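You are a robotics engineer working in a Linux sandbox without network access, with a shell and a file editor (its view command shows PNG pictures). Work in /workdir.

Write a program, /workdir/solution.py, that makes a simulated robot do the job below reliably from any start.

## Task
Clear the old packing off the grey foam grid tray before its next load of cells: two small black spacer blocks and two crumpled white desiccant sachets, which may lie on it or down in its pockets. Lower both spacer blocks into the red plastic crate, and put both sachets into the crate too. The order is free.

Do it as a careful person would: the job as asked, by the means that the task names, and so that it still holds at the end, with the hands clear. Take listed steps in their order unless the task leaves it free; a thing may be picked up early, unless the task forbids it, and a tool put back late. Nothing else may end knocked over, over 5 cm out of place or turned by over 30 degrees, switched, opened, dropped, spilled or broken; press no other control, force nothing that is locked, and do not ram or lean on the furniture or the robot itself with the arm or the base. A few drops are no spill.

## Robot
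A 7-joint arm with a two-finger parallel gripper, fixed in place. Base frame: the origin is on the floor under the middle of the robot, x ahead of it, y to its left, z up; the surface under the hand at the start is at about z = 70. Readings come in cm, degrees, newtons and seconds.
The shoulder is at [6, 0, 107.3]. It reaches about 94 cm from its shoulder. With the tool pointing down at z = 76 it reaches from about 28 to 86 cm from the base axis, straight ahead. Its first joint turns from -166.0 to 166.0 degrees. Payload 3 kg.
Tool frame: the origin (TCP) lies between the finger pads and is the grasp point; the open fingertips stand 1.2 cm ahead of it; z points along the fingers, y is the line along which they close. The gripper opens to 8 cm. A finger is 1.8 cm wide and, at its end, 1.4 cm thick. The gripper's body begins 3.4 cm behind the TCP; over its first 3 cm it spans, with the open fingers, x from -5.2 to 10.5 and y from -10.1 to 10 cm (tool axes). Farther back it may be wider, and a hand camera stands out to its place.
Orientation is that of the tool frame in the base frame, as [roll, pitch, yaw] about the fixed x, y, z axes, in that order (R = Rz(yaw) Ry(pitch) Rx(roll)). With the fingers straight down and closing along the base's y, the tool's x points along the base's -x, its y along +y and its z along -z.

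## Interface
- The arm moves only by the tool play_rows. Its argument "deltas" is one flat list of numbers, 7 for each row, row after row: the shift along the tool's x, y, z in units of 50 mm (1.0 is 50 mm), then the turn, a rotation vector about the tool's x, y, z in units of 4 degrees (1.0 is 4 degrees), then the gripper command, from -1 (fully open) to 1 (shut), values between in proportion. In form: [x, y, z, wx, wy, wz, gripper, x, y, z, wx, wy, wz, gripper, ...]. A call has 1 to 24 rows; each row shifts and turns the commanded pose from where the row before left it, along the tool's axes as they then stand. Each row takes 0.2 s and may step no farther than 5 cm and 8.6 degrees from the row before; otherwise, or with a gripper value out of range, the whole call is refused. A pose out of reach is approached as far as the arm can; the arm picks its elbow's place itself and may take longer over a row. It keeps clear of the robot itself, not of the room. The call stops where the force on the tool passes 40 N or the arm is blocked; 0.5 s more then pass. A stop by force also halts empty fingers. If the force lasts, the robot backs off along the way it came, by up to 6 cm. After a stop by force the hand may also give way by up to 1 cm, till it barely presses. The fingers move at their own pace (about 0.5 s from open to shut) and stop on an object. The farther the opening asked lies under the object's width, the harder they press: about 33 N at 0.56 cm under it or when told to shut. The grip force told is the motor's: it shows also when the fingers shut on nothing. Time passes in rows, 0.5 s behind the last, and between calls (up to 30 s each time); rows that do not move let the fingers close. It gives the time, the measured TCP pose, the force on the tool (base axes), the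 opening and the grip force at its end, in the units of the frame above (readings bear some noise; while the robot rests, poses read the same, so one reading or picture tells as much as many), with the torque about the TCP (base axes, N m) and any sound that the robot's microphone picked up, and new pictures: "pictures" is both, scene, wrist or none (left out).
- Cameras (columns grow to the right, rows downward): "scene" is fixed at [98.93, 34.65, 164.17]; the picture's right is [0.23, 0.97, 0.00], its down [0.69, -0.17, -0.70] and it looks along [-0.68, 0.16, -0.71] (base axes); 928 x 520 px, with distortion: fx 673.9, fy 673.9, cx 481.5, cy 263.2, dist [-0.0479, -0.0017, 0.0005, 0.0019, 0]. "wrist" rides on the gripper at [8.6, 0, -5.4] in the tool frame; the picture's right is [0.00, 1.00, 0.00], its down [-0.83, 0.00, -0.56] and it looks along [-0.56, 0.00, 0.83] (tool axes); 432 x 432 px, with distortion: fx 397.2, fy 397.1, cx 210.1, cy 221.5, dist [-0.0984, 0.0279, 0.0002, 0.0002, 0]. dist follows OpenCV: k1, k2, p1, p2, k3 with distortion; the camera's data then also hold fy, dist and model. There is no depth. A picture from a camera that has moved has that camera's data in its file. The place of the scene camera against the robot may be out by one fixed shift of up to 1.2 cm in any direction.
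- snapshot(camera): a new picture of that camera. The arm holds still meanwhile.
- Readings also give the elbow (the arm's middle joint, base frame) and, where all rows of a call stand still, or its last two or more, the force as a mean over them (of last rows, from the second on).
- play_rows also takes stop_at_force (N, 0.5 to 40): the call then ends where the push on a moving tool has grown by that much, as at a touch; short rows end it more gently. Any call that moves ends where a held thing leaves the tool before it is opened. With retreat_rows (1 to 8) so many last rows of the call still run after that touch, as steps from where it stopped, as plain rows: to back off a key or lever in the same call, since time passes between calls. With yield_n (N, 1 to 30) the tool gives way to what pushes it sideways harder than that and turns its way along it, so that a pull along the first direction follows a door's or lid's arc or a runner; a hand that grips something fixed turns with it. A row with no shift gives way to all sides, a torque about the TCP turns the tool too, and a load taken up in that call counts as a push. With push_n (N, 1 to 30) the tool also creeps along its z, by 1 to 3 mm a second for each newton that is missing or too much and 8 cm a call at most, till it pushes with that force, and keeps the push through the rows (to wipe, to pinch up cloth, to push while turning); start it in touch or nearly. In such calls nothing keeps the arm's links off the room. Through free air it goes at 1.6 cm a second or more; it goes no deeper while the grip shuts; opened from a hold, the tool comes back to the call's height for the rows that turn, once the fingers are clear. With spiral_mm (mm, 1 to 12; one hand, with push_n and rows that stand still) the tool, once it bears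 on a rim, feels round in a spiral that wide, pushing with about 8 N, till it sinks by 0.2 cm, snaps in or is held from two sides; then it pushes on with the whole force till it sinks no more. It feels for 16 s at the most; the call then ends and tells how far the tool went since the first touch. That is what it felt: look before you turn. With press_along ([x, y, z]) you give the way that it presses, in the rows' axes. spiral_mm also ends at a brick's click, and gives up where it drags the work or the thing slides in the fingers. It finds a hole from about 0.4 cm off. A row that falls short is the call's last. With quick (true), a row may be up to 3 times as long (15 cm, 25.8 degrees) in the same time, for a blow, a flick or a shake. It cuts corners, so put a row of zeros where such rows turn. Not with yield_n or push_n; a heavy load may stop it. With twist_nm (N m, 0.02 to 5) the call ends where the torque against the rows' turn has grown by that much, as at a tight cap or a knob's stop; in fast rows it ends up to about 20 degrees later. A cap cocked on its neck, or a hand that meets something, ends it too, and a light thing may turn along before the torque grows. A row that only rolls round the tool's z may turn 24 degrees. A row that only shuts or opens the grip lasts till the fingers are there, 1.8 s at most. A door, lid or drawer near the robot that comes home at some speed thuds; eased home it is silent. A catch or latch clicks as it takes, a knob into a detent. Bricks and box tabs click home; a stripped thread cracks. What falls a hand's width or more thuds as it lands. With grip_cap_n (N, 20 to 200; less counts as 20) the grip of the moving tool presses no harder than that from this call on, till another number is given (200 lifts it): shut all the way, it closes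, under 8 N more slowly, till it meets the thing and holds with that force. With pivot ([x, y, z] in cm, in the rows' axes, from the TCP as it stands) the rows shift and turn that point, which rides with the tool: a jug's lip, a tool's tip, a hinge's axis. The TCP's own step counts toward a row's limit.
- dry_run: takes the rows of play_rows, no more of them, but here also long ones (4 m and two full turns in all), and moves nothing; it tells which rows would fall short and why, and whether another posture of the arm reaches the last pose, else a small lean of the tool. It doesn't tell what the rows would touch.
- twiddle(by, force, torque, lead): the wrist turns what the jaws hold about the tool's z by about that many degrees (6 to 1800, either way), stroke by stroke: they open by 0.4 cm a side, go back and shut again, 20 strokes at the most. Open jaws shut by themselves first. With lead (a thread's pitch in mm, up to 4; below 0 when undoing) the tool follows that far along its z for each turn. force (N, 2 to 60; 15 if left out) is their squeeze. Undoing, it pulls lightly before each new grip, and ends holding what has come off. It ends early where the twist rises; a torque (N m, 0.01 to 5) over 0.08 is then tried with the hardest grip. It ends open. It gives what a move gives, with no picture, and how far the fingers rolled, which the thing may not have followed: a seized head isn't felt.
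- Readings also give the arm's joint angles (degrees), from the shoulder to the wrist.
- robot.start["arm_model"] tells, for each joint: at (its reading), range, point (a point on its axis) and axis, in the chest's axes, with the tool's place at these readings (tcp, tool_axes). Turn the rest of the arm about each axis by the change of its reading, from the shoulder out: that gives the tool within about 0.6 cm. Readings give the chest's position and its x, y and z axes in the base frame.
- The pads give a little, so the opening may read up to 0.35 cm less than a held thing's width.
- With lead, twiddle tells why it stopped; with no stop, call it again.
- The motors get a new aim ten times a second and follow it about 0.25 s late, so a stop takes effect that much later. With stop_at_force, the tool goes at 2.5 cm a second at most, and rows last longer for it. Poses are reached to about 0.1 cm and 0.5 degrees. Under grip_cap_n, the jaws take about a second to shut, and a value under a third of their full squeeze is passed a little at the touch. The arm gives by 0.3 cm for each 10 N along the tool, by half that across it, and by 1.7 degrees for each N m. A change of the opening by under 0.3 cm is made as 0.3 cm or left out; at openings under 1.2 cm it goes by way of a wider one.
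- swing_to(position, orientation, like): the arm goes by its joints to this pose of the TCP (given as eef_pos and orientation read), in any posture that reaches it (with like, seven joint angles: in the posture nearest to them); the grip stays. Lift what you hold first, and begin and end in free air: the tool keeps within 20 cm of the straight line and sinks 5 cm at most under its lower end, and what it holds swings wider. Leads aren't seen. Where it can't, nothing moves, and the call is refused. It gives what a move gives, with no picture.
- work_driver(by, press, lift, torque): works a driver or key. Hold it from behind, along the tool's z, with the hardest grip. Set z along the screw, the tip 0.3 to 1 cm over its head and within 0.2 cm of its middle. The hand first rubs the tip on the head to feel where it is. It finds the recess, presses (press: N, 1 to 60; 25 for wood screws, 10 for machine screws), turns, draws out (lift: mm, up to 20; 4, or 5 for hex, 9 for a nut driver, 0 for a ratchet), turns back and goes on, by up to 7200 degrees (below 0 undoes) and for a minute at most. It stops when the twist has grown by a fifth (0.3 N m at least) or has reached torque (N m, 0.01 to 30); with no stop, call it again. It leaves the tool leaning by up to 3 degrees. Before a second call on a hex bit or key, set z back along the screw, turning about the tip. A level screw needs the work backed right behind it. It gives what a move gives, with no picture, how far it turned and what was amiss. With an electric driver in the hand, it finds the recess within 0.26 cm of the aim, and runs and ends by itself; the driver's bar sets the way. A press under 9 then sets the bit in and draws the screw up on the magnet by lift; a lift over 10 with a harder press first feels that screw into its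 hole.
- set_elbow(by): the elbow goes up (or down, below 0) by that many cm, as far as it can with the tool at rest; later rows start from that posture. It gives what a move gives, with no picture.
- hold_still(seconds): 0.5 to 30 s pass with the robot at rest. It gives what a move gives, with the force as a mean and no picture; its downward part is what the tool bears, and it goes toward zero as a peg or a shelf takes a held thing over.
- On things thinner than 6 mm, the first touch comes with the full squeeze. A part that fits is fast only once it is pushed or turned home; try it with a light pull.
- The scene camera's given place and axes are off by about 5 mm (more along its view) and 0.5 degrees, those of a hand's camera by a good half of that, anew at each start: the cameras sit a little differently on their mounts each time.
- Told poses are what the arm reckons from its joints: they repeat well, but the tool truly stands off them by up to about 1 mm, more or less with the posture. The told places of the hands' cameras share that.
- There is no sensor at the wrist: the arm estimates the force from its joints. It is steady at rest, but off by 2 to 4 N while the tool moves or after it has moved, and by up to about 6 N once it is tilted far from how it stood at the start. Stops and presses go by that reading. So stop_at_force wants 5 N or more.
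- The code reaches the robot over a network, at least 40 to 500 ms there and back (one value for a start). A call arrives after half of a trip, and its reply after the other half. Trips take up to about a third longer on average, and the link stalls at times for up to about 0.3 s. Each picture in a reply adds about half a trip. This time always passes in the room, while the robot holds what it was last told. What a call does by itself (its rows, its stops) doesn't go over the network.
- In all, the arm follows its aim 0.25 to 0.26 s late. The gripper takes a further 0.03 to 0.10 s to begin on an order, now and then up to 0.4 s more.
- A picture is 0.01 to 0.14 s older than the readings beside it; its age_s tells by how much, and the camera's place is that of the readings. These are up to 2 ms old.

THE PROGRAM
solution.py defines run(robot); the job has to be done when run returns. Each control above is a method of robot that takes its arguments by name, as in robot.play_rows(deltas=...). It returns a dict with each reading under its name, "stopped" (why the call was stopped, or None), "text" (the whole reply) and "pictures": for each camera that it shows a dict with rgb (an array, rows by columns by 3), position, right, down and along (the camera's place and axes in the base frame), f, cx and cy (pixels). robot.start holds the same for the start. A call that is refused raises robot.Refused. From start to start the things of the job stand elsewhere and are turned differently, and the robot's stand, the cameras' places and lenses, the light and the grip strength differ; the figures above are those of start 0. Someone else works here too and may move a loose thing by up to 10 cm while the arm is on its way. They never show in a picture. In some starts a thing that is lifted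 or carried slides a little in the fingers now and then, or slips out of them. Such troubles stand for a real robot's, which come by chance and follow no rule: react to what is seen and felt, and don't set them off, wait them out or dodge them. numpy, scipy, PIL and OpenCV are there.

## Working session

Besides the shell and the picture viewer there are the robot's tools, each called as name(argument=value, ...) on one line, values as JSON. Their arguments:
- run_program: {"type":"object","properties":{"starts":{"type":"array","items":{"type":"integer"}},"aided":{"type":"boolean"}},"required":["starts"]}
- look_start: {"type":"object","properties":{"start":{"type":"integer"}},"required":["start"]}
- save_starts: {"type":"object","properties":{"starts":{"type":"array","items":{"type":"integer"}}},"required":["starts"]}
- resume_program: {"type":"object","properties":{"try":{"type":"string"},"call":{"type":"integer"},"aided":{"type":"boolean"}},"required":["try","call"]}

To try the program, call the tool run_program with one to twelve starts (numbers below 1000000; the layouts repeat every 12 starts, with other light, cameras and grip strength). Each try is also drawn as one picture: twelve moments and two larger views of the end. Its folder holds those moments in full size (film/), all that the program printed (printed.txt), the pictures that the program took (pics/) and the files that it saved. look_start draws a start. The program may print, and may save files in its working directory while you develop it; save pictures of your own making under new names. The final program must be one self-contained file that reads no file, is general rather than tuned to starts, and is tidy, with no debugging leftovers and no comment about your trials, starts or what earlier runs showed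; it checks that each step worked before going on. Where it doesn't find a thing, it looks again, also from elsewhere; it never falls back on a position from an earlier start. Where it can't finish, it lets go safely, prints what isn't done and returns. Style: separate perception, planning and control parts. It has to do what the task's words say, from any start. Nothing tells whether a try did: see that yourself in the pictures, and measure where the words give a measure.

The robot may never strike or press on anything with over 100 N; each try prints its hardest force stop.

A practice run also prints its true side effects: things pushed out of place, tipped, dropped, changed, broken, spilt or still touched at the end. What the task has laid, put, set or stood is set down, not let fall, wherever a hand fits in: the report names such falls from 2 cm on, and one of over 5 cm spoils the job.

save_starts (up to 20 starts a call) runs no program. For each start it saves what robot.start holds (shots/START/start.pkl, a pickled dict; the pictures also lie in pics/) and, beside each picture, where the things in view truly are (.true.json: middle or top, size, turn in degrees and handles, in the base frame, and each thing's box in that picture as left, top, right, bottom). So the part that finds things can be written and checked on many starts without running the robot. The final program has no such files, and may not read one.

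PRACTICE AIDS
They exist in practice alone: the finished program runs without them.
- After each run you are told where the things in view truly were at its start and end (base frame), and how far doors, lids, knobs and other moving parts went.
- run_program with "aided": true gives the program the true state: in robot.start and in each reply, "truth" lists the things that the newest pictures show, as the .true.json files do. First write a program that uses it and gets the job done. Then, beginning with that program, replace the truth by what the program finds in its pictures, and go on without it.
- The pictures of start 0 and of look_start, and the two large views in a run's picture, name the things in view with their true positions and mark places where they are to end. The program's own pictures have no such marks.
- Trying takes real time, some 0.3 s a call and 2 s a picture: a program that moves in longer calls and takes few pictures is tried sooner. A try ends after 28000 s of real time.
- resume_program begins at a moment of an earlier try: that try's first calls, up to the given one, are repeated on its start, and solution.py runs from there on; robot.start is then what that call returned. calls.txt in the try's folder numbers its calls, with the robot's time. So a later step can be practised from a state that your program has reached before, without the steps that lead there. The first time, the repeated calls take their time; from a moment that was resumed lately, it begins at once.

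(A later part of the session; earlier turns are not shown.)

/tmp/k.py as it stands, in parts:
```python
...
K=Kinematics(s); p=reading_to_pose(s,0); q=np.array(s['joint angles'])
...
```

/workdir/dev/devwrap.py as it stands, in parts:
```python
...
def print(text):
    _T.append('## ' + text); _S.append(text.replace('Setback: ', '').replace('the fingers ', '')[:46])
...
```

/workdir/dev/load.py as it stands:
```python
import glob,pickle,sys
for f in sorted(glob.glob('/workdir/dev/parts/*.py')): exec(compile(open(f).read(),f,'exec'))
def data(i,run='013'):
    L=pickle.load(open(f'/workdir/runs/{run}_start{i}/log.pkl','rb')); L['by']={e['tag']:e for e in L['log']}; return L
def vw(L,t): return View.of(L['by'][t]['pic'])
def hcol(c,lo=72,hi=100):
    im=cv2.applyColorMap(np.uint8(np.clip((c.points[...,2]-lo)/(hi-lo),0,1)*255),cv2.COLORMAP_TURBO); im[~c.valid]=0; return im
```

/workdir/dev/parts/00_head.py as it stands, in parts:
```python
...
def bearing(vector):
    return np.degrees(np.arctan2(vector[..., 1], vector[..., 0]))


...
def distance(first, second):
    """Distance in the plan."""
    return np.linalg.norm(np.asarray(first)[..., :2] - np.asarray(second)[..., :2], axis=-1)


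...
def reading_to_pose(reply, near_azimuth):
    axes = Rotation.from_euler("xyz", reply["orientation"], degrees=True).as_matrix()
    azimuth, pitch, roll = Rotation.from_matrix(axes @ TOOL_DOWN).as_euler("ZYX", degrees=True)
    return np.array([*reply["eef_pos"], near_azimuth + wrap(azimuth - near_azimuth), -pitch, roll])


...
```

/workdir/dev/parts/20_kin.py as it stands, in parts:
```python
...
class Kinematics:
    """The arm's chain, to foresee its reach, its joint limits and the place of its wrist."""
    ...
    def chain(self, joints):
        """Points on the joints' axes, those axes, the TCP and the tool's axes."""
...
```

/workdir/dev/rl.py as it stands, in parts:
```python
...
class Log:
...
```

```bash
cd /workdir; cat > dev/jt.py <<'E'
exec(open('/workdir/dev/rl.py').read())
np.set_printoptions(precision=0)
def swivel(K,q):
    P,A,_,_=K.chain(q); d=P[5]-K.shoulder; d/=np.linalg.norm(d); left=np.cross([0,0,1.],d); left/=np.linalg.norm(left); up=np.cross(d,left); e=P[3]-K.shoulder
    return np.degrees(np.arctan2(e@left,e@up))
if __name__=='__main__' and len(sys.argv)>1:
  L=Log(sys.argv[1]); K=Kinematics(L.start); lo,hi=int(sys.argv[2]),int(sys.argv[3])
  for n,(name,k,o) in enumerate([('s',{'deltas':[0]*70},L.start)]+L.log):
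    if name!='snapshot' and lo<=n<=hi and len(k.get('deltas',[0]*70))>28:
        p=reading_to_pose(o,0); q=np.array(o['joint angles'])
        print(n,f"r{distance(p,K.shoulder):.0f} b{bearing(p-K.shoulder):.0f} z{p[2]:.0f} az{p[3]:.0f} l{p[4]:.0f}",q.astype(int).tolist(),f"sw{swivel(K,q):.0f}")
E
python dev/jt.py 015_start6 0 44; echo; python dev/jt.py 015_start1 0 35; echo;  python dev/jt.py 015_start11 0 54;  echo; python dev/jt.py 015_start2 0 59
```

```text
Traceback (most recent call last):
  File "/workdir/dev/jt.py", line 11, in <module>
    print(n,f"r{distance(p,K.shoulder):.0f} b{bearing(p-K.shoulder):.0f} z{p[2]:.0f} az{p[3]:.0f} l{p[4]:.0f}",q.astype(int).tolist(),f"sw{swivel(K,q):.0f}")
                                                      ~^~~~~~~~~~~
ValueError: operands could not be broadcast together with shapes (6,) (3,) 
Traceback (most recent call last):
  File "/workdir/dev/jt.py", line 11, in <module>
    print(n,f"r{distance(p,K.shoulder):.0f} b{bearing(p-K.shoulder):.0f} z{p[2]:.0f} az{p[3]:.0f} l{p[4]:.0f}",q.astype(int).tolist(),f"sw{swivel(K,q):.0f}")
                                                      ~^~~~~~~~~~~
ValueError: operands could not be broadcast together with shapes (6,) (3,) 
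Traceback (most recent call last):
  File "/workdir/dev/jt.py", line 11, in <module>
    print(n,f"r{distance(p,K.shoulder):.0f} b{bearing(p-K.shoulder):.0f} z{p[2]:.0f} az{p[3]:.0f} l{p[4]:.0f}",q.astype(int).tolist(),f"sw{swivel(K,q):.0f}")
                                                      ~^~~~~~~~~~~
ValueError: operands could not be broadcast together with shapes (6,) (3,) 
Traceback (most recent call last):
  File "/workdir/dev/jt.py", line 11, in <module>
    print(n,f"r{distance(p,K.shoulder):.0f} b{bearing(p-K.shoulder):.0f} z{p[2]:.0f} az{p[3]:.0f} l{p[4]:.0f}",q.astype(int).tolist(),f"sw{swivel(K,q):.0f}")
                                                      ~^~~~~~~~~~~
ValueError: operands could not be broadcast together with shapes (6,) (3,) 
```

```bash
cd /workdir; ls; ls dev dev/parts runs; wc -l dev/parts/*; cat dev/build.sh; cat dev/parts/00_head.py dev/parts/20_kin.py
```

```text
__pycache__
dev
pics
runs
shots
solution.py
start0
dev:
aided1.py
aided2.py
build.sh
cal.pkl
collect.py
devwrap.py
ed.py
hooktest.py
jt.py
lib.txt
lib2.txt
load.py
m0.png
m1.png
m2.png
mont.py
mw.png
o.png
o1.py
o2.py
parts
rl.py
s2.py
sheet.png
sheet.py
t1.py
t10.py
t11.py
t12.py
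t2.py
t3.py
t4.py
t5.py
t6.py
t7.py
t8.py
t9.py
util.py

dev/parts:
00_head.py
10_view.py
11_tray.py
12_crate.py
13_things.py
14_site.py
20_kin.py
21_plan.py
30_arm.py
31_job.py

runs:
002_start0
003_start0
003_start1
003_start11
003_start6
004_start6
005_start6
006_start10
007_start10
008_start0
008_start1
008_start10
008_start11
008_start12
008_start2
008_start3
008_start4
008_start5
008_start7
008_start8
008_start9
009_start1
010_start1
011_start6
012_start6
013_start0
013_start1
013_start10
013_start11
013_start18
013_start2
013_start3
013_start4
013_start5
013_start7
013_start8
013_start9
014_start4
014_start9
015_start0
015_start1
015_start11
015_start2
015_start6
015_start7
  111 dev/parts/00_head.py
  105 dev/parts/10_view.py
  117 dev/parts/11_tray.py
   79 dev/parts/12_crate.py
  187 dev/parts/13_things.py
   83 dev/parts/14_site.py
   80 dev/parts/20_kin.py
  223 dev/parts/21_plan.py
   46 dev/parts/30_arm.py
  324 dev/parts/31_job.py
 1355 total
#!/bin/bash
cd /workdir; cat dev/parts/*.py > solution.py; [ "$1" = final ] || cat dev/devwrap.py >> solution.py; python -m py_compile solution.py && wc -l solution.py
"""Clear two spacer blocks and two desiccant sachets off a foam grid tray into a red crate.

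Lengths are in cm and angles in degrees, in the robot's base frame. A pose is an array
[x, y, z, azimuth, lean, roll]: with the fingers down, the azimuth is the bearing of the tool's -x,
a positive lean tips the fingers toward that bearing, and the roll turns them about it.
"""
from dataclasses import dataclass, field, replace

import cv2
import numpy as np
from scipy import ndimage, optimize
from scipy.spatial import ConvexHull, KDTree
from scipy.spatial.transform import Rotation

# Sizes of the parts. The tray's u runs across its pockets and its v along them.
POCKET = np.array([7.8, 18.0])
POCKET_PITCH = np.array([12.46, 20.85])
POCKET_DEPTH = 5.7
CRATE_OUTER = np.array([30.0, 40.0])
CRATE_INNER = np.array([26.2, 36.2])
CRATE_HEIGHT = 17.0
CRATE_FLOOR = 1.2
BLOCK = (3.5, 7.0, 2.7)
SACHET_LENGTH = 11.5
SLOT_DEPTH = 2.2
ROBOT_RADIUS = 24.0
TABLE_HEIGHT = 70.0
TRAY_THICKNESS = 10.0
WANTED = {"block": 2, "sachet": 2}

# The hand, in the tool's axes.
FULL_OPENING = 8.0
FINGER_TIP = 1.2
FINGER_HALF_WIDTH = 0.9
CAMERA_PLACE = np.array([8.6, 0.0, -5.4])
CAMERA_SLANT = 34.3
TOOL_DOWN = np.diag([-1.0, 1.0, -1.0])
UP = np.array([0.0, 0.0, 1.0, 0.0, 0.0, 0.0])


# ======================================================================================== geometry

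def wrap(angle, period=360.0):
    return (angle + period / 2) % period - period / 2


def heading(angle):
    return np.stack([np.cos(np.radians(angle)), np.sin(np.radians(angle))], axis=-1)


def bearing(vector):
    return np.degrees(np.arctan2(vector[..., 1], vector[..., 0]))


def at_height(xy, z):
    xy = np.asarray(xy, float)
    return np.concatenate([xy, np.broadcast_to(z, xy.shape[:-1])[..., None]], axis=-1)


def combinations(*values):
    """Every combination of the given values, one to a row."""
    return np.stack(np.meshgrid(*values, indexing="ij"), axis=-1).reshape(-1, len(values)).astype(float)


def tool_axes(pose):
    angles = np.asarray(pose, float)[..., 3:] * [1, -1, 1]
    return Rotation.from_euler("ZYX", angles, degrees=True).as_matrix() @ TOOL_DOWN


def pose_with(tool_point, place, angles):
    """The pose or poses with these angles that bring a point of the tool to a place."""
    place, angles = np.broadcast_arrays(np.asarray(place, float), np.asarray(angles, float))
    pose = np.concatenate([place, angles], axis=-1)
    pose[..., :3] -= np.einsum("...ij,...j->...i", tool_axes(pose), np.asarray(tool_point, float))
    return pose


def distance(first, second):
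    """Distance in the plan."""
    return np.linalg.norm(np.asarray(first)[..., :2] - np.asarray(second)[..., :2], axis=-1)


@dataclass(frozen=True, eq=False)
class Frame:
    """A level frame: its origin in the plan and the bearing of its first axis."""
    centre: np.ndarray
    yaw: float

    def local(self, points):
        return (np.asarray(points)[..., :2] - self.centre) @ heading(np.array([self.yaw, self.yaw + 90])).T

    def world(self, uv):
        return self.centre + np.asarray(uv) @ heading(np.array([self.yaw, self.yaw + 90]))


def reading_to_pose(reply, near_azimuth):
    axes = Rotation.from_euler("xyz", reply["orientation"], degrees=True).as_matrix()
    azimuth, pitch, roll = Rotation.from_matrix(axes @ TOOL_DOWN).as_euler("ZYX", degrees=True)
    return np.array([*reply["eef_pos"], near_azimuth + wrap(azimuth - near_azimuth), -pitch, roll])


def subdivide(waypoints, step, turn):
    """Poses through the waypoints, no more than a step and a turn apart."""
    path = [np.asarray(waypoints[0], float)]
    for goal in waypoints[1:]:
        change = goal - path[-1]
        count = int(np.ceil(max(np.linalg.norm(change[:3]) / step, np.linalg.norm(change[3:]) / turn, 1e-6)))
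        path.extend(np.linspace(path[-1], goal, count + 1)[1:])


# ======================================================================================== planning

class Kinematics:
    """The arm's chain, to foresee its reach, its joint limits and the place of its wrist."""

    LONGEST_REACH = 71.3
    WRIST_BEHIND = 20.7
    WRIST_ASIDE = 8.8
    MOST_LEAN_BACK = -40.0

    def __init__(self, start):
        model, chest = start["arm_model"], np.array(start["chest axes"])
        self.at = np.array(model["at"])
        self.limits = np.array(model["range"]) + [4.0, -4.0]
        self.limits[1, 0] = self.MOST_LEAN_BACK
        self.points = np.array(model["point"]) @ chest + start["chest position"]
        self.axes = np.array(model["axis"]) @ chest
        self.tcp = np.array(model["tcp"]) @ chest + start["chest position"]
        self.tool = tool_axes(reading_to_pose(start, 0.0))
        self.shoulder = self.points[1]

    def chain(self, joints):
        """Points on the joints' axes, those axes, the TCP and the tool's axes."""
        steps = Rotation.from_rotvec(self.axes * np.radians(joints - self.at)[:, None]).as_matrix()
        turn, shift, points, axes = np.eye(3), np.zeros(3), [], []
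        for point, axis, step in zip(self.points, self.axes, steps):
            points.append(turn @ point + shift)
            axes.append(turn @ axis)
            turn = turn @ step
            shift = points[-1] - turn @ point
        return np.array(points), np.array(axes), turn @ self.tcp + shift, turn @ self.tool

    def wrist(self, poses):
        """The wrist's centre and its axis, to the left, with the elbow up."""
        fingers = tool_axes(poses)[..., 2]
        flange = poses[..., :3] - self.WRIST_BEHIND * fingers
        left = np.cross(flange - self.shoulder, fingers)
        left /= np.linalg.norm(left, axis=-1, keepdims=True)
        return flange + self.WRIST_ASIDE * np.cross(left, fingers), left

    def within_reach(self, poses):
        reach = np.linalg.norm(self.wrist(poses)[0] - self.shoulder, axis=-1)
        return (reach < self.LONGEST_REACH) & (reach > 24.0)

    def unwind(self, poses, pose, joints):
        """The same poses with the azimuth that keeps the last joint nearest its middle."""
        poses = np.array(poses, float)
        swing = bearing(poses[..., :2] - self.shoulder[:2]) - bearing(pose[:2] - self.shoulder[:2])
        middle = pose[3] + wrap(swing) + joints[6] - self.limits[6].mean()
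        poses[..., 3] = middle + wrap(poses[..., 3] - middle)
        return poses

    def follow(self, path, joints):
        """The joint angles along a path, or None where the arm could not follow it."""
        trail = []
        for pose, tool in zip(path, tool_axes(path)):
            joints = joints - np.clip(joints[2] * np.eye(7)[2], -3.0, 3.0)
            for _ in range(8):
                points, axes, tcp, turn = self.chain(joints)
                error = np.r_[pose[:3] - tcp, 30.0 * Rotation.from_matrix(tool @ turn.T).as_rotvec()]
                if np.linalg.norm(error) < 0.3:
                    break
                jacobian = np.vstack([np.cross(axes, tcp - points).T, 30.0 * axes.T])
                step = jacobian.T @ np.linalg.solve(jacobian @ jacobian.T + 4.0 * np.eye(6), error)
                joints = joints + np.degrees(step)
            else:
                return None
            excess = np.maximum(self.limits[:, 0] - joints, joints - self.limits[:, 1])
            trail.append((joints, excess.max()))
        allowed = max(trail[0][1], 0.0) + 0.5
        return np.array([q for q, _ in trail]) if all(e <= allowed for _, e in trail) else None

    def wrist_points(self, poses):
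        """Points under the wrist and its fork."""
        centre, left = self.wrist(poses)
        rings = [at_height(size * heading(np.arange(0, 360, 30)), -np.sqrt(1 - size ** 2)) for size in (0.35, 0.7, 0.95)]
        return np.concatenate([(centre + aside * left)[:, None] + radius * np.vstack(rings)
                               for aside, radius in ((0.0, 5.4), (4.5, 5.3), (9.0, 5.2))], axis=1)
```

```bash
cd /workdir; cat dev/parts/21_plan.py dev/parts/30_arm.py
```

```text
OVERTRAVEL = {"block": 0.5, "sachet": 1.5}


def box_points(x, y, *levels):
    return combinations(*[np.linspace(low, high, int(np.ceil((high - low) / 2.0)) + 1) for low, high in (x, y)], levels)


HAND_BODY = np.vstack([
    box_points((-2.0, 2.0), (-10.2, 10.2), -3.5),
    box_points((-3.2, 3.2), (-10.2, 10.2), -5.5),
    box_points((-5.2, -3.2), (-4.0, 4.0), -4.4, -8.3),
    box_points((7.5, 11.1), (-2.5, 2.5), -4.9, -8.5),
    box_points((4.0, 6.0), (-2.0, 2.0), -8.5),
    box_points((-4.4, 4.4), (-3.0, 3.0), -10.0, -15.5),
    box_points((-2.0, 2.0), (-8.8, 8.8), -13.0)])


def hand_shape(opening):
    """Points on the hand, in the tool's axes, for one opening or an array of them."""
    x, side, z = combinations((-1.0, 1.0), (-1, 1), [FINGER_TIP, FINGER_TIP, *np.linspace(-0.75, -2.75, 9)]).T
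    thickness = np.interp(z, (-2.75, -0.75), (2.6, 1.4)) * (np.arange(len(z)) % 11 > 0)
    y = side * (np.asarray(opening, float)[..., None] / 2 + thickness)
    fingers = np.stack(np.broadcast_arrays(x, y, z), axis=-1)
    return np.concatenate([fingers, np.broadcast_to(HAND_BODY, fingers.shape[:-2] + HAND_BODY.shape)], axis=-2)


def carried_shape(thing, pose):
    """Points on a thing's top and under it, in the axes of the tool that holds it."""
    _, keep = np.unique(np.round(thing.points[:, :2] / 1.2), axis=0, return_index=True)
    top = thing.points[keep]
    return (np.vstack([top, thing.underside(top)]) - pose[:3]) @ tool_axes(pose)


class Obstacles:
    """The heights that the hand has to keep above, with a margin round them."""

    CELL, HALF = 0.5, 260

    def __init__(self, site, things, margin=0.0):
        self.site, self.margin = site, margin
        points = np.vstack([site.clutter, *[thing.points for thing in things]])
        heights = np.zeros((2 * self.HALF,) * 2, np.float32)
        np.maximum.at(heights, self._cells(points), points[:, 2])
        size = 2 * round((0.8 + margin) / self.CELL) + 1
        self.heights = cv2.dilate(heights, cv2.getStructuringElement(cv2.MORPH_ELLIPSE, (size, size)))

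    def _cells(self, points):
        cells = np.clip(np.round(points[..., :2] / self.CELL) + self.HALF, 0, 2 * self.HALF - 1).astype(int)
        return cells[..., 0], cells[..., 1]

    def height(self, points):
        ground = self.site.ground(points, 0.05 + self.margin, 0.8 + self.margin)
        return np.maximum(ground, self.heights[self._cells(points)])

    def lowest(self, poses, shape):
        """The height of the TCP at which a shape, lowered at each pose, would first touch."""
        points = shape @ tool_axes(poses).transpose(0, 2, 1)
        return (self.height(points + poses[:, None, :3]) - points[..., 2]).max(axis=1)


@dataclass(frozen=True, eq=False)
class Plan:
    """A way through free air that ends straight above a goal."""
    route: list
    goal: np.ndarray
    opening: float


def block_grasps(block, obstacles):
    """Poses that take a block by two opposite faces, their openings and their costs."""
    axis, flip, skew, shift, slide, lean, slack = combinations(
        (0, 1), (0, 180), (-22, -14, -7, 0, 7, 14, 22), (-0.25, 0, 0.25), (-1.2, -0.6, 0, 0.6, 1.2),
        (-16, -8, 0, 8, 16), (0.9, 2.4)).T
    span, face = (np.take(block.size, index.astype(int)) for index in (axis, 1 - axis))
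    slope = np.tan(np.radians(np.abs(skew)))
    needed = span * np.hypot(1, slope) + 2 * FINGER_HALF_WIDTH * slope + 2 * np.abs(shift)
    openings = np.minimum(needed + slack, FULL_OPENING)
    spare = (openings - needed) / 2
    square = block.yaw + 90 * (1 - axis) + flip
    places = block.centre + slide[:, None] * heading(square) + shift[:, None] * heading(square + skew + 90)
    poses = np.column_stack([at_height(places, 0.0), square + skew, lean, 0 * lean])
    poses[:, 2] = np.maximum(obstacles.lowest(poses, hand_shape(openings)) + 0.15, block.top - 2.8)
    overlap = block.top - poses[:, 2] + FINGER_TIP
    costs = (4 * np.maximum(2.3 - overlap, 0) + np.abs(skew) / 6 + 1.2 * np.abs(slide) + np.abs(lean) / 6
             + 3 * np.maximum(0.8 - spare, 0) + np.abs(shift))
    fit = (overlap > 1.15) & (spare > 0.2) & (np.abs(slide) + span / 2 * slope < face / 2 - 0.2)
    return poses[fit], openings[fit], costs[fit]


def sachet_grasps(sachet, obstacles):
    """Poses that take a sachet low down across its middle, their openings and their costs."""
    poses, costs = [], []
    for turn, slide in combinations(range(0, 360, 15), (-2.4, -1.2, 0, 1.2, 2.4)):
        frame = Frame(sachet.centre, sachet.yaw + turn)
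        along, across = frame.local(sachet.points).T
        between = (np.abs(along - slide) < 1.5) & (sachet.points[:, 2] > sachet.top - 6.5)
        if between.sum() > 20:
            low, high = np.percentile(across[between], (1, 99))
            for lean in (-15, 0, 15):
                poses.append([*frame.world([slide, (low + high) / 2]), 0.0, frame.yaw, lean, 0.0])
                costs.append(2 * max(high - low - 7.0, 0) + abs(wrap(turn, 180)) / 15 + abs(slide) + abs(lean) / 8)
    poses = np.reshape(poses, (-1, 6))
    poses[:, 2] = np.maximum(obstacles.lowest(poses, hand_shape(FULL_OPENING)) + 0.2, sachet.top - 4.0)
    depth = sachet.top - poses[:, 2]
    fit = depth > 0.0
    return poses[fit], np.full(fit.sum(), FULL_OPENING), (np.array(costs) + 1.5 * (4.0 - depth))[fit]


class Planner:
    """Chooses poses to look, grasp, rake and set down, and the ways to them, from where the arm stands."""

    def __init__(self, site, kinematics, arm):
        self.site, self.kinematics, self.arm = site, kinematics, arm

    def _route(self, goal, shape, around):
        """Waypoints up and round the shoulder to above a goal, or None where the arm could not get there."""
        pose, axis = self.arm.pose, self.kinematics.shoulder[:2]
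        count = 2 + int(distance(pose, goal) / 4 + abs(goal[3] - pose[3]) / 15)
        arc = np.linspace(pose, goal, count)
        first, last = bearing(pose[:2] - axis), bearing(goal[:2] - axis)
        radii = np.linspace(distance(pose, axis), distance(goal, axis), count)
        arc[:, :2] = axis + radii[:, None] * heading(first + np.linspace(0, wrap(last - first), count))
        arc[:, 2] = np.maximum(arc[:, 2], around.lowest(arc, shape).max() + 1.8)
        if not self.kinematics.within_reach(arc[-1]):
            return None
        trail = self.kinematics.follow(subdivide([pose, *arc, goal], 6.0, 20.0), self.arm.joints)
        return None if trail is None else [arc[0], *arc, arc[-1]]

    def _cheapest(self, poses, costs, openings=FULL_OPENING, load=np.zeros((0, 3)), deeper=0.0):
        """The plan for the cheapest of the poses that the arm can get to, or None."""
        poses = self.kinematics.unwind(poses, self.arm.pose, self.arm.joints)
        costs = costs + np.abs(poses[:, 3] - self.arm.pose[3]) / 180
        openings = np.broadcast_to(openings, len(poses))
        wrists = self.kinematics.wrist_points(poses - UP * deeper)
        fit = np.all(wrists[..., 2] > Obstacles(self.site, self.site.things).height(wrists) + 0.3, axis=1)
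        fit &= self.kinematics.within_reach(poses)
        order, around = np.argsort(costs), Obstacles(self.site, self.site.things, 2.0)
        shape = np.vstack([hand_shape(FULL_OPENING), load])
        for k in order[fit[order]][:400]:
            route = self._route(poses[k], shape, around)
            if route is not None:
                return Plan(route, poses[k], float(openings[k]))
        return None

    def view(self, target, range_, azimuth=None, slant=10.0, base=0.0):
        """A plan to look at a target; the goal is the left end of a stereo base."""
        turns, slants = combinations(range(-180, 180, 15), range(0, 50, 5)).T
        azimuths = turns + (self.arm.pose[3] if azimuth is None else azimuth)
        sight = at_height(heading(azimuths) * np.sin(np.radians(slants))[:, None], -np.cos(np.radians(slants)))
        eyes = target - range_ * sight
        angles = np.column_stack([azimuths, slants - CAMERA_SLANT, 0 * slants])
        left, right = (pose_with(CAMERA_PLACE + [0, side * base / 2, 0], eyes, angles) for side in (1, -1))
        around = Obstacles(self.site, self.site.things, 3.0)
        fit = self.site.in_sight(eyes, target[None]) & self.kinematics.within_reach(right)
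        for poses in (left, right):
            fit &= around.lowest(poses, hand_shape(FULL_OPENING)) + 2.5 < poses[:, 2]
        costs = (np.abs(slants - slant) / 8 + (azimuth is not None) * np.abs(turns) / 45
                 + 0.3 * np.maximum(38 - distance(left, self.kinematics.shoulder), 0))
        return self._cheapest(left[fit], costs[fit]) if fit.any() else None

    def grasp(self, thing, tried):
        """A plan to grasp a thing, if possible otherwise than in the poses already tried."""
        others = [other for other in self.site.things if other is not thing]
        sample = block_grasps if thing.kind == "block" else sachet_grasps
        roomy, tight = (sample(thing, Obstacles(self.site, others, margin)) for margin in (0.25, 0.0))
        poses, openings = (np.concatenate([roomy[k], tight[k]]) for k in (0, 1))
        costs = np.r_[roomy[2], tight[2] + 0.8]
        if len(poses) == 0:
            return None
        costs += np.abs(wrap(poses[:, 3] - bearing(thing.centre - self.site.crate.centre))) / 120
        for pose in tried:
            costs += 2.5 * np.exp(-(wrap(poses[:, 3] - pose[3]) / 25) ** 2 - (distance(poses, pose) / 1.5) ** 2)
        return self._cheapest(poses, costs, openings)

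    def rake(self, block):
        """A plan to set the shut fingers on a block's edge at its pocket's end, and the stroke that draws it in."""
        tray = self.site.tray
        offsets, middle = tray.pocket_offset(block.points), tray.pocket_offset(block.centre)
        if block.top > tray.top or abs(middle[1]) < 1.0:
            return None, None
        side, depth = np.sign(middle[1]), tray.top - block.top
        along = side * (middle[1] + (tray.local(block.points) - tray.local(block.centre))[:, 1])
        gap = POCKET[1] / 2 - along.max()
        lean = np.clip(np.arctan2(gap - 0.47, depth), *np.radians([3, 18]))
        setback = max(depth * np.tan(lean) + 0.25, gap - 0.35)
        edge = [np.clip(offsets[along > along.max() - 0.5, 0].mean(), -1.5, 1.5), side * (POCKET[1] / 2 - setback)]
        place = at_height(tray.world(tray.local(block.centre) - middle + edge), block.top)
        pose = pose_with([-FINGER_HALF_WIDTH, 0, FINGER_TIP], place, [tray.yaw + 90 * side, -np.degrees(lean), 0])
        stroke = np.r_[-heading(pose[3]) * np.clip(abs(middle[1]) - 0.5, 2.0, 4.0), 0, 0, 0, 0]
        others = Obstacles(self.site, [other for other in self.site.things if other is not block])
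        if others.lowest(np.array([pose, pose + stroke]), HAND_BODY).max() > pose[2] - 0.3:
            return None, None
        return self._cheapest(pose[None], np.zeros(1), 0.0), stroke

    def set_down(self, kind, shape, tried):
        """A plan to stand a carried shape on free floor in the crate, leaving room for what follows."""
        crate, block = self.site.crate, kind == "block"
        hand, empty, poses = hand_shape(FULL_OPENING), Obstacles(self.site, []), []
        for turn, lean in combinations(range(0, 360, 90), np.linspace(-1, 1, 9) * (12 if block else 24)):
            axes = tool_axes([0, 0, 0, turn, lean, 0])
            points = np.vstack([hand, shape]) @ axes.T
            inside = points[points[:, 2] - (shape @ axes[2]).min() < CRATE_HEIGHT + (0 if block else 3), :2]
            low, high = 1.05 - CRATE_INNER / 2 - inside.min(axis=0), CRATE_INNER / 2 - 1.05 - inside.max(axis=0)
            if np.all(low < high):
                places = crate.world(combinations(np.linspace(low[0], high[0], 9), np.linspace(low[1], high[1], 13)))
                poses += [[*place, crate.rim + 4.0, crate.yaw + turn, lean, 0.0] for place in places]
        poses = np.reshape(poses, (-1, 6))
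        poses = poses[self.kinematics.within_reach(poses)]
        if len(poses) == 0:
            return None
        stored = self.site.stored("block") + self.site.stored("sachet")
        filled = Obstacles(self.site, stored, 0.2)
        on_floor, resting = empty.lowest(poses, shape), filled.lowest(poses, shape)
        poses[:, 2] = resting
        pressed = np.maximum(filled.lowest(poses, hand) - resting + (0.5 if block else 1.0), 0)
        apart = np.min([distance(poses, thing.centre) for thing in stored] + [np.full(len(poses), 14.0)], axis=0)
        costs = ((resting - on_floor) * (8.0 if block else 1.5) + pressed * (8.0 if block else 1.0)
                 + np.abs(poses[:, 4]) * (0.5 if block else 0.12) - 0.2 * distance(poses, crate.centre) - 0.2 * apart)
        for pose in tried:
            costs += 6.0 * np.exp(-(distance(poses, pose) / 4.0) ** 2)
        return self._cheapest(poses, costs, load=shape, deeper=OVERTRAVEL[kind])


# ========================================================================================= control

class Arm:
    """Moves the hand along paths of poses and keeps the latest readings."""

    def __init__(self, robot):
        self.robot = robot
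        self.opening = FULL_OPENING
        self._read(robot.start, 0.0)

    def _read(self, reply, azimuth):
        self.pose = reading_to_pose(reply, azimuth)
        self.joints = np.array(reply["joint angles"], float)
        self.width = reply["grip_width"]
        self.stopped = reply["stopped"]

    def _play(self, rows, azimuth, **options):
        deltas = [float(value) for row in rows for value in row]
        self._read(self.robot.play_rows(deltas=deltas, **options), azimuth)
        return not self.stopped

    def move(self, *waypoints, step=4.0, **options):
        """Go through the waypoints; False where the motion was stopped."""
        path = subdivide([self.pose, *waypoints], step, 7.5)
        axes = tool_axes(path)
        shifts = np.einsum("nji,nj->ni", axes[:-1], np.diff(path[:, :3], axis=0))
        turns = Rotation.from_matrix(axes[:-1].transpose(0, 2, 1) @ axes[1:]).as_rotvec(degrees=True)
        rows = np.column_stack([shifts / 5, turns / 4, np.full(len(shifts), 1 - self.opening / 4)])
        for first in range(0, len(rows), 24):
            if not self._play(rows[first:first + 24], path[first:first + 25, 3].mean(), **options):
                return False
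        return True

    def is_at(self, pose, tolerance=0.4):
        return np.linalg.norm(self.pose[:3] - pose[:3]) < tolerance and np.abs(self.pose - pose)[3:].max() < 3

    def set_opening(self, opening, ramp=1):
        """Open or close the fingers, over so many rows."""
        openings = np.r_[np.linspace(min(self.opening, FULL_OPENING), opening, ramp + 1)[1:], opening, opening]
        self.opening = opening
        return self._play([[0, 0, 0, 0, 0, 0, 1 - width / 4] for width in openings], self.pose[3])

    def picture(self, camera="wrist"):
        return self.robot.snapshot(camera=camera)["pictures"][camera]
```

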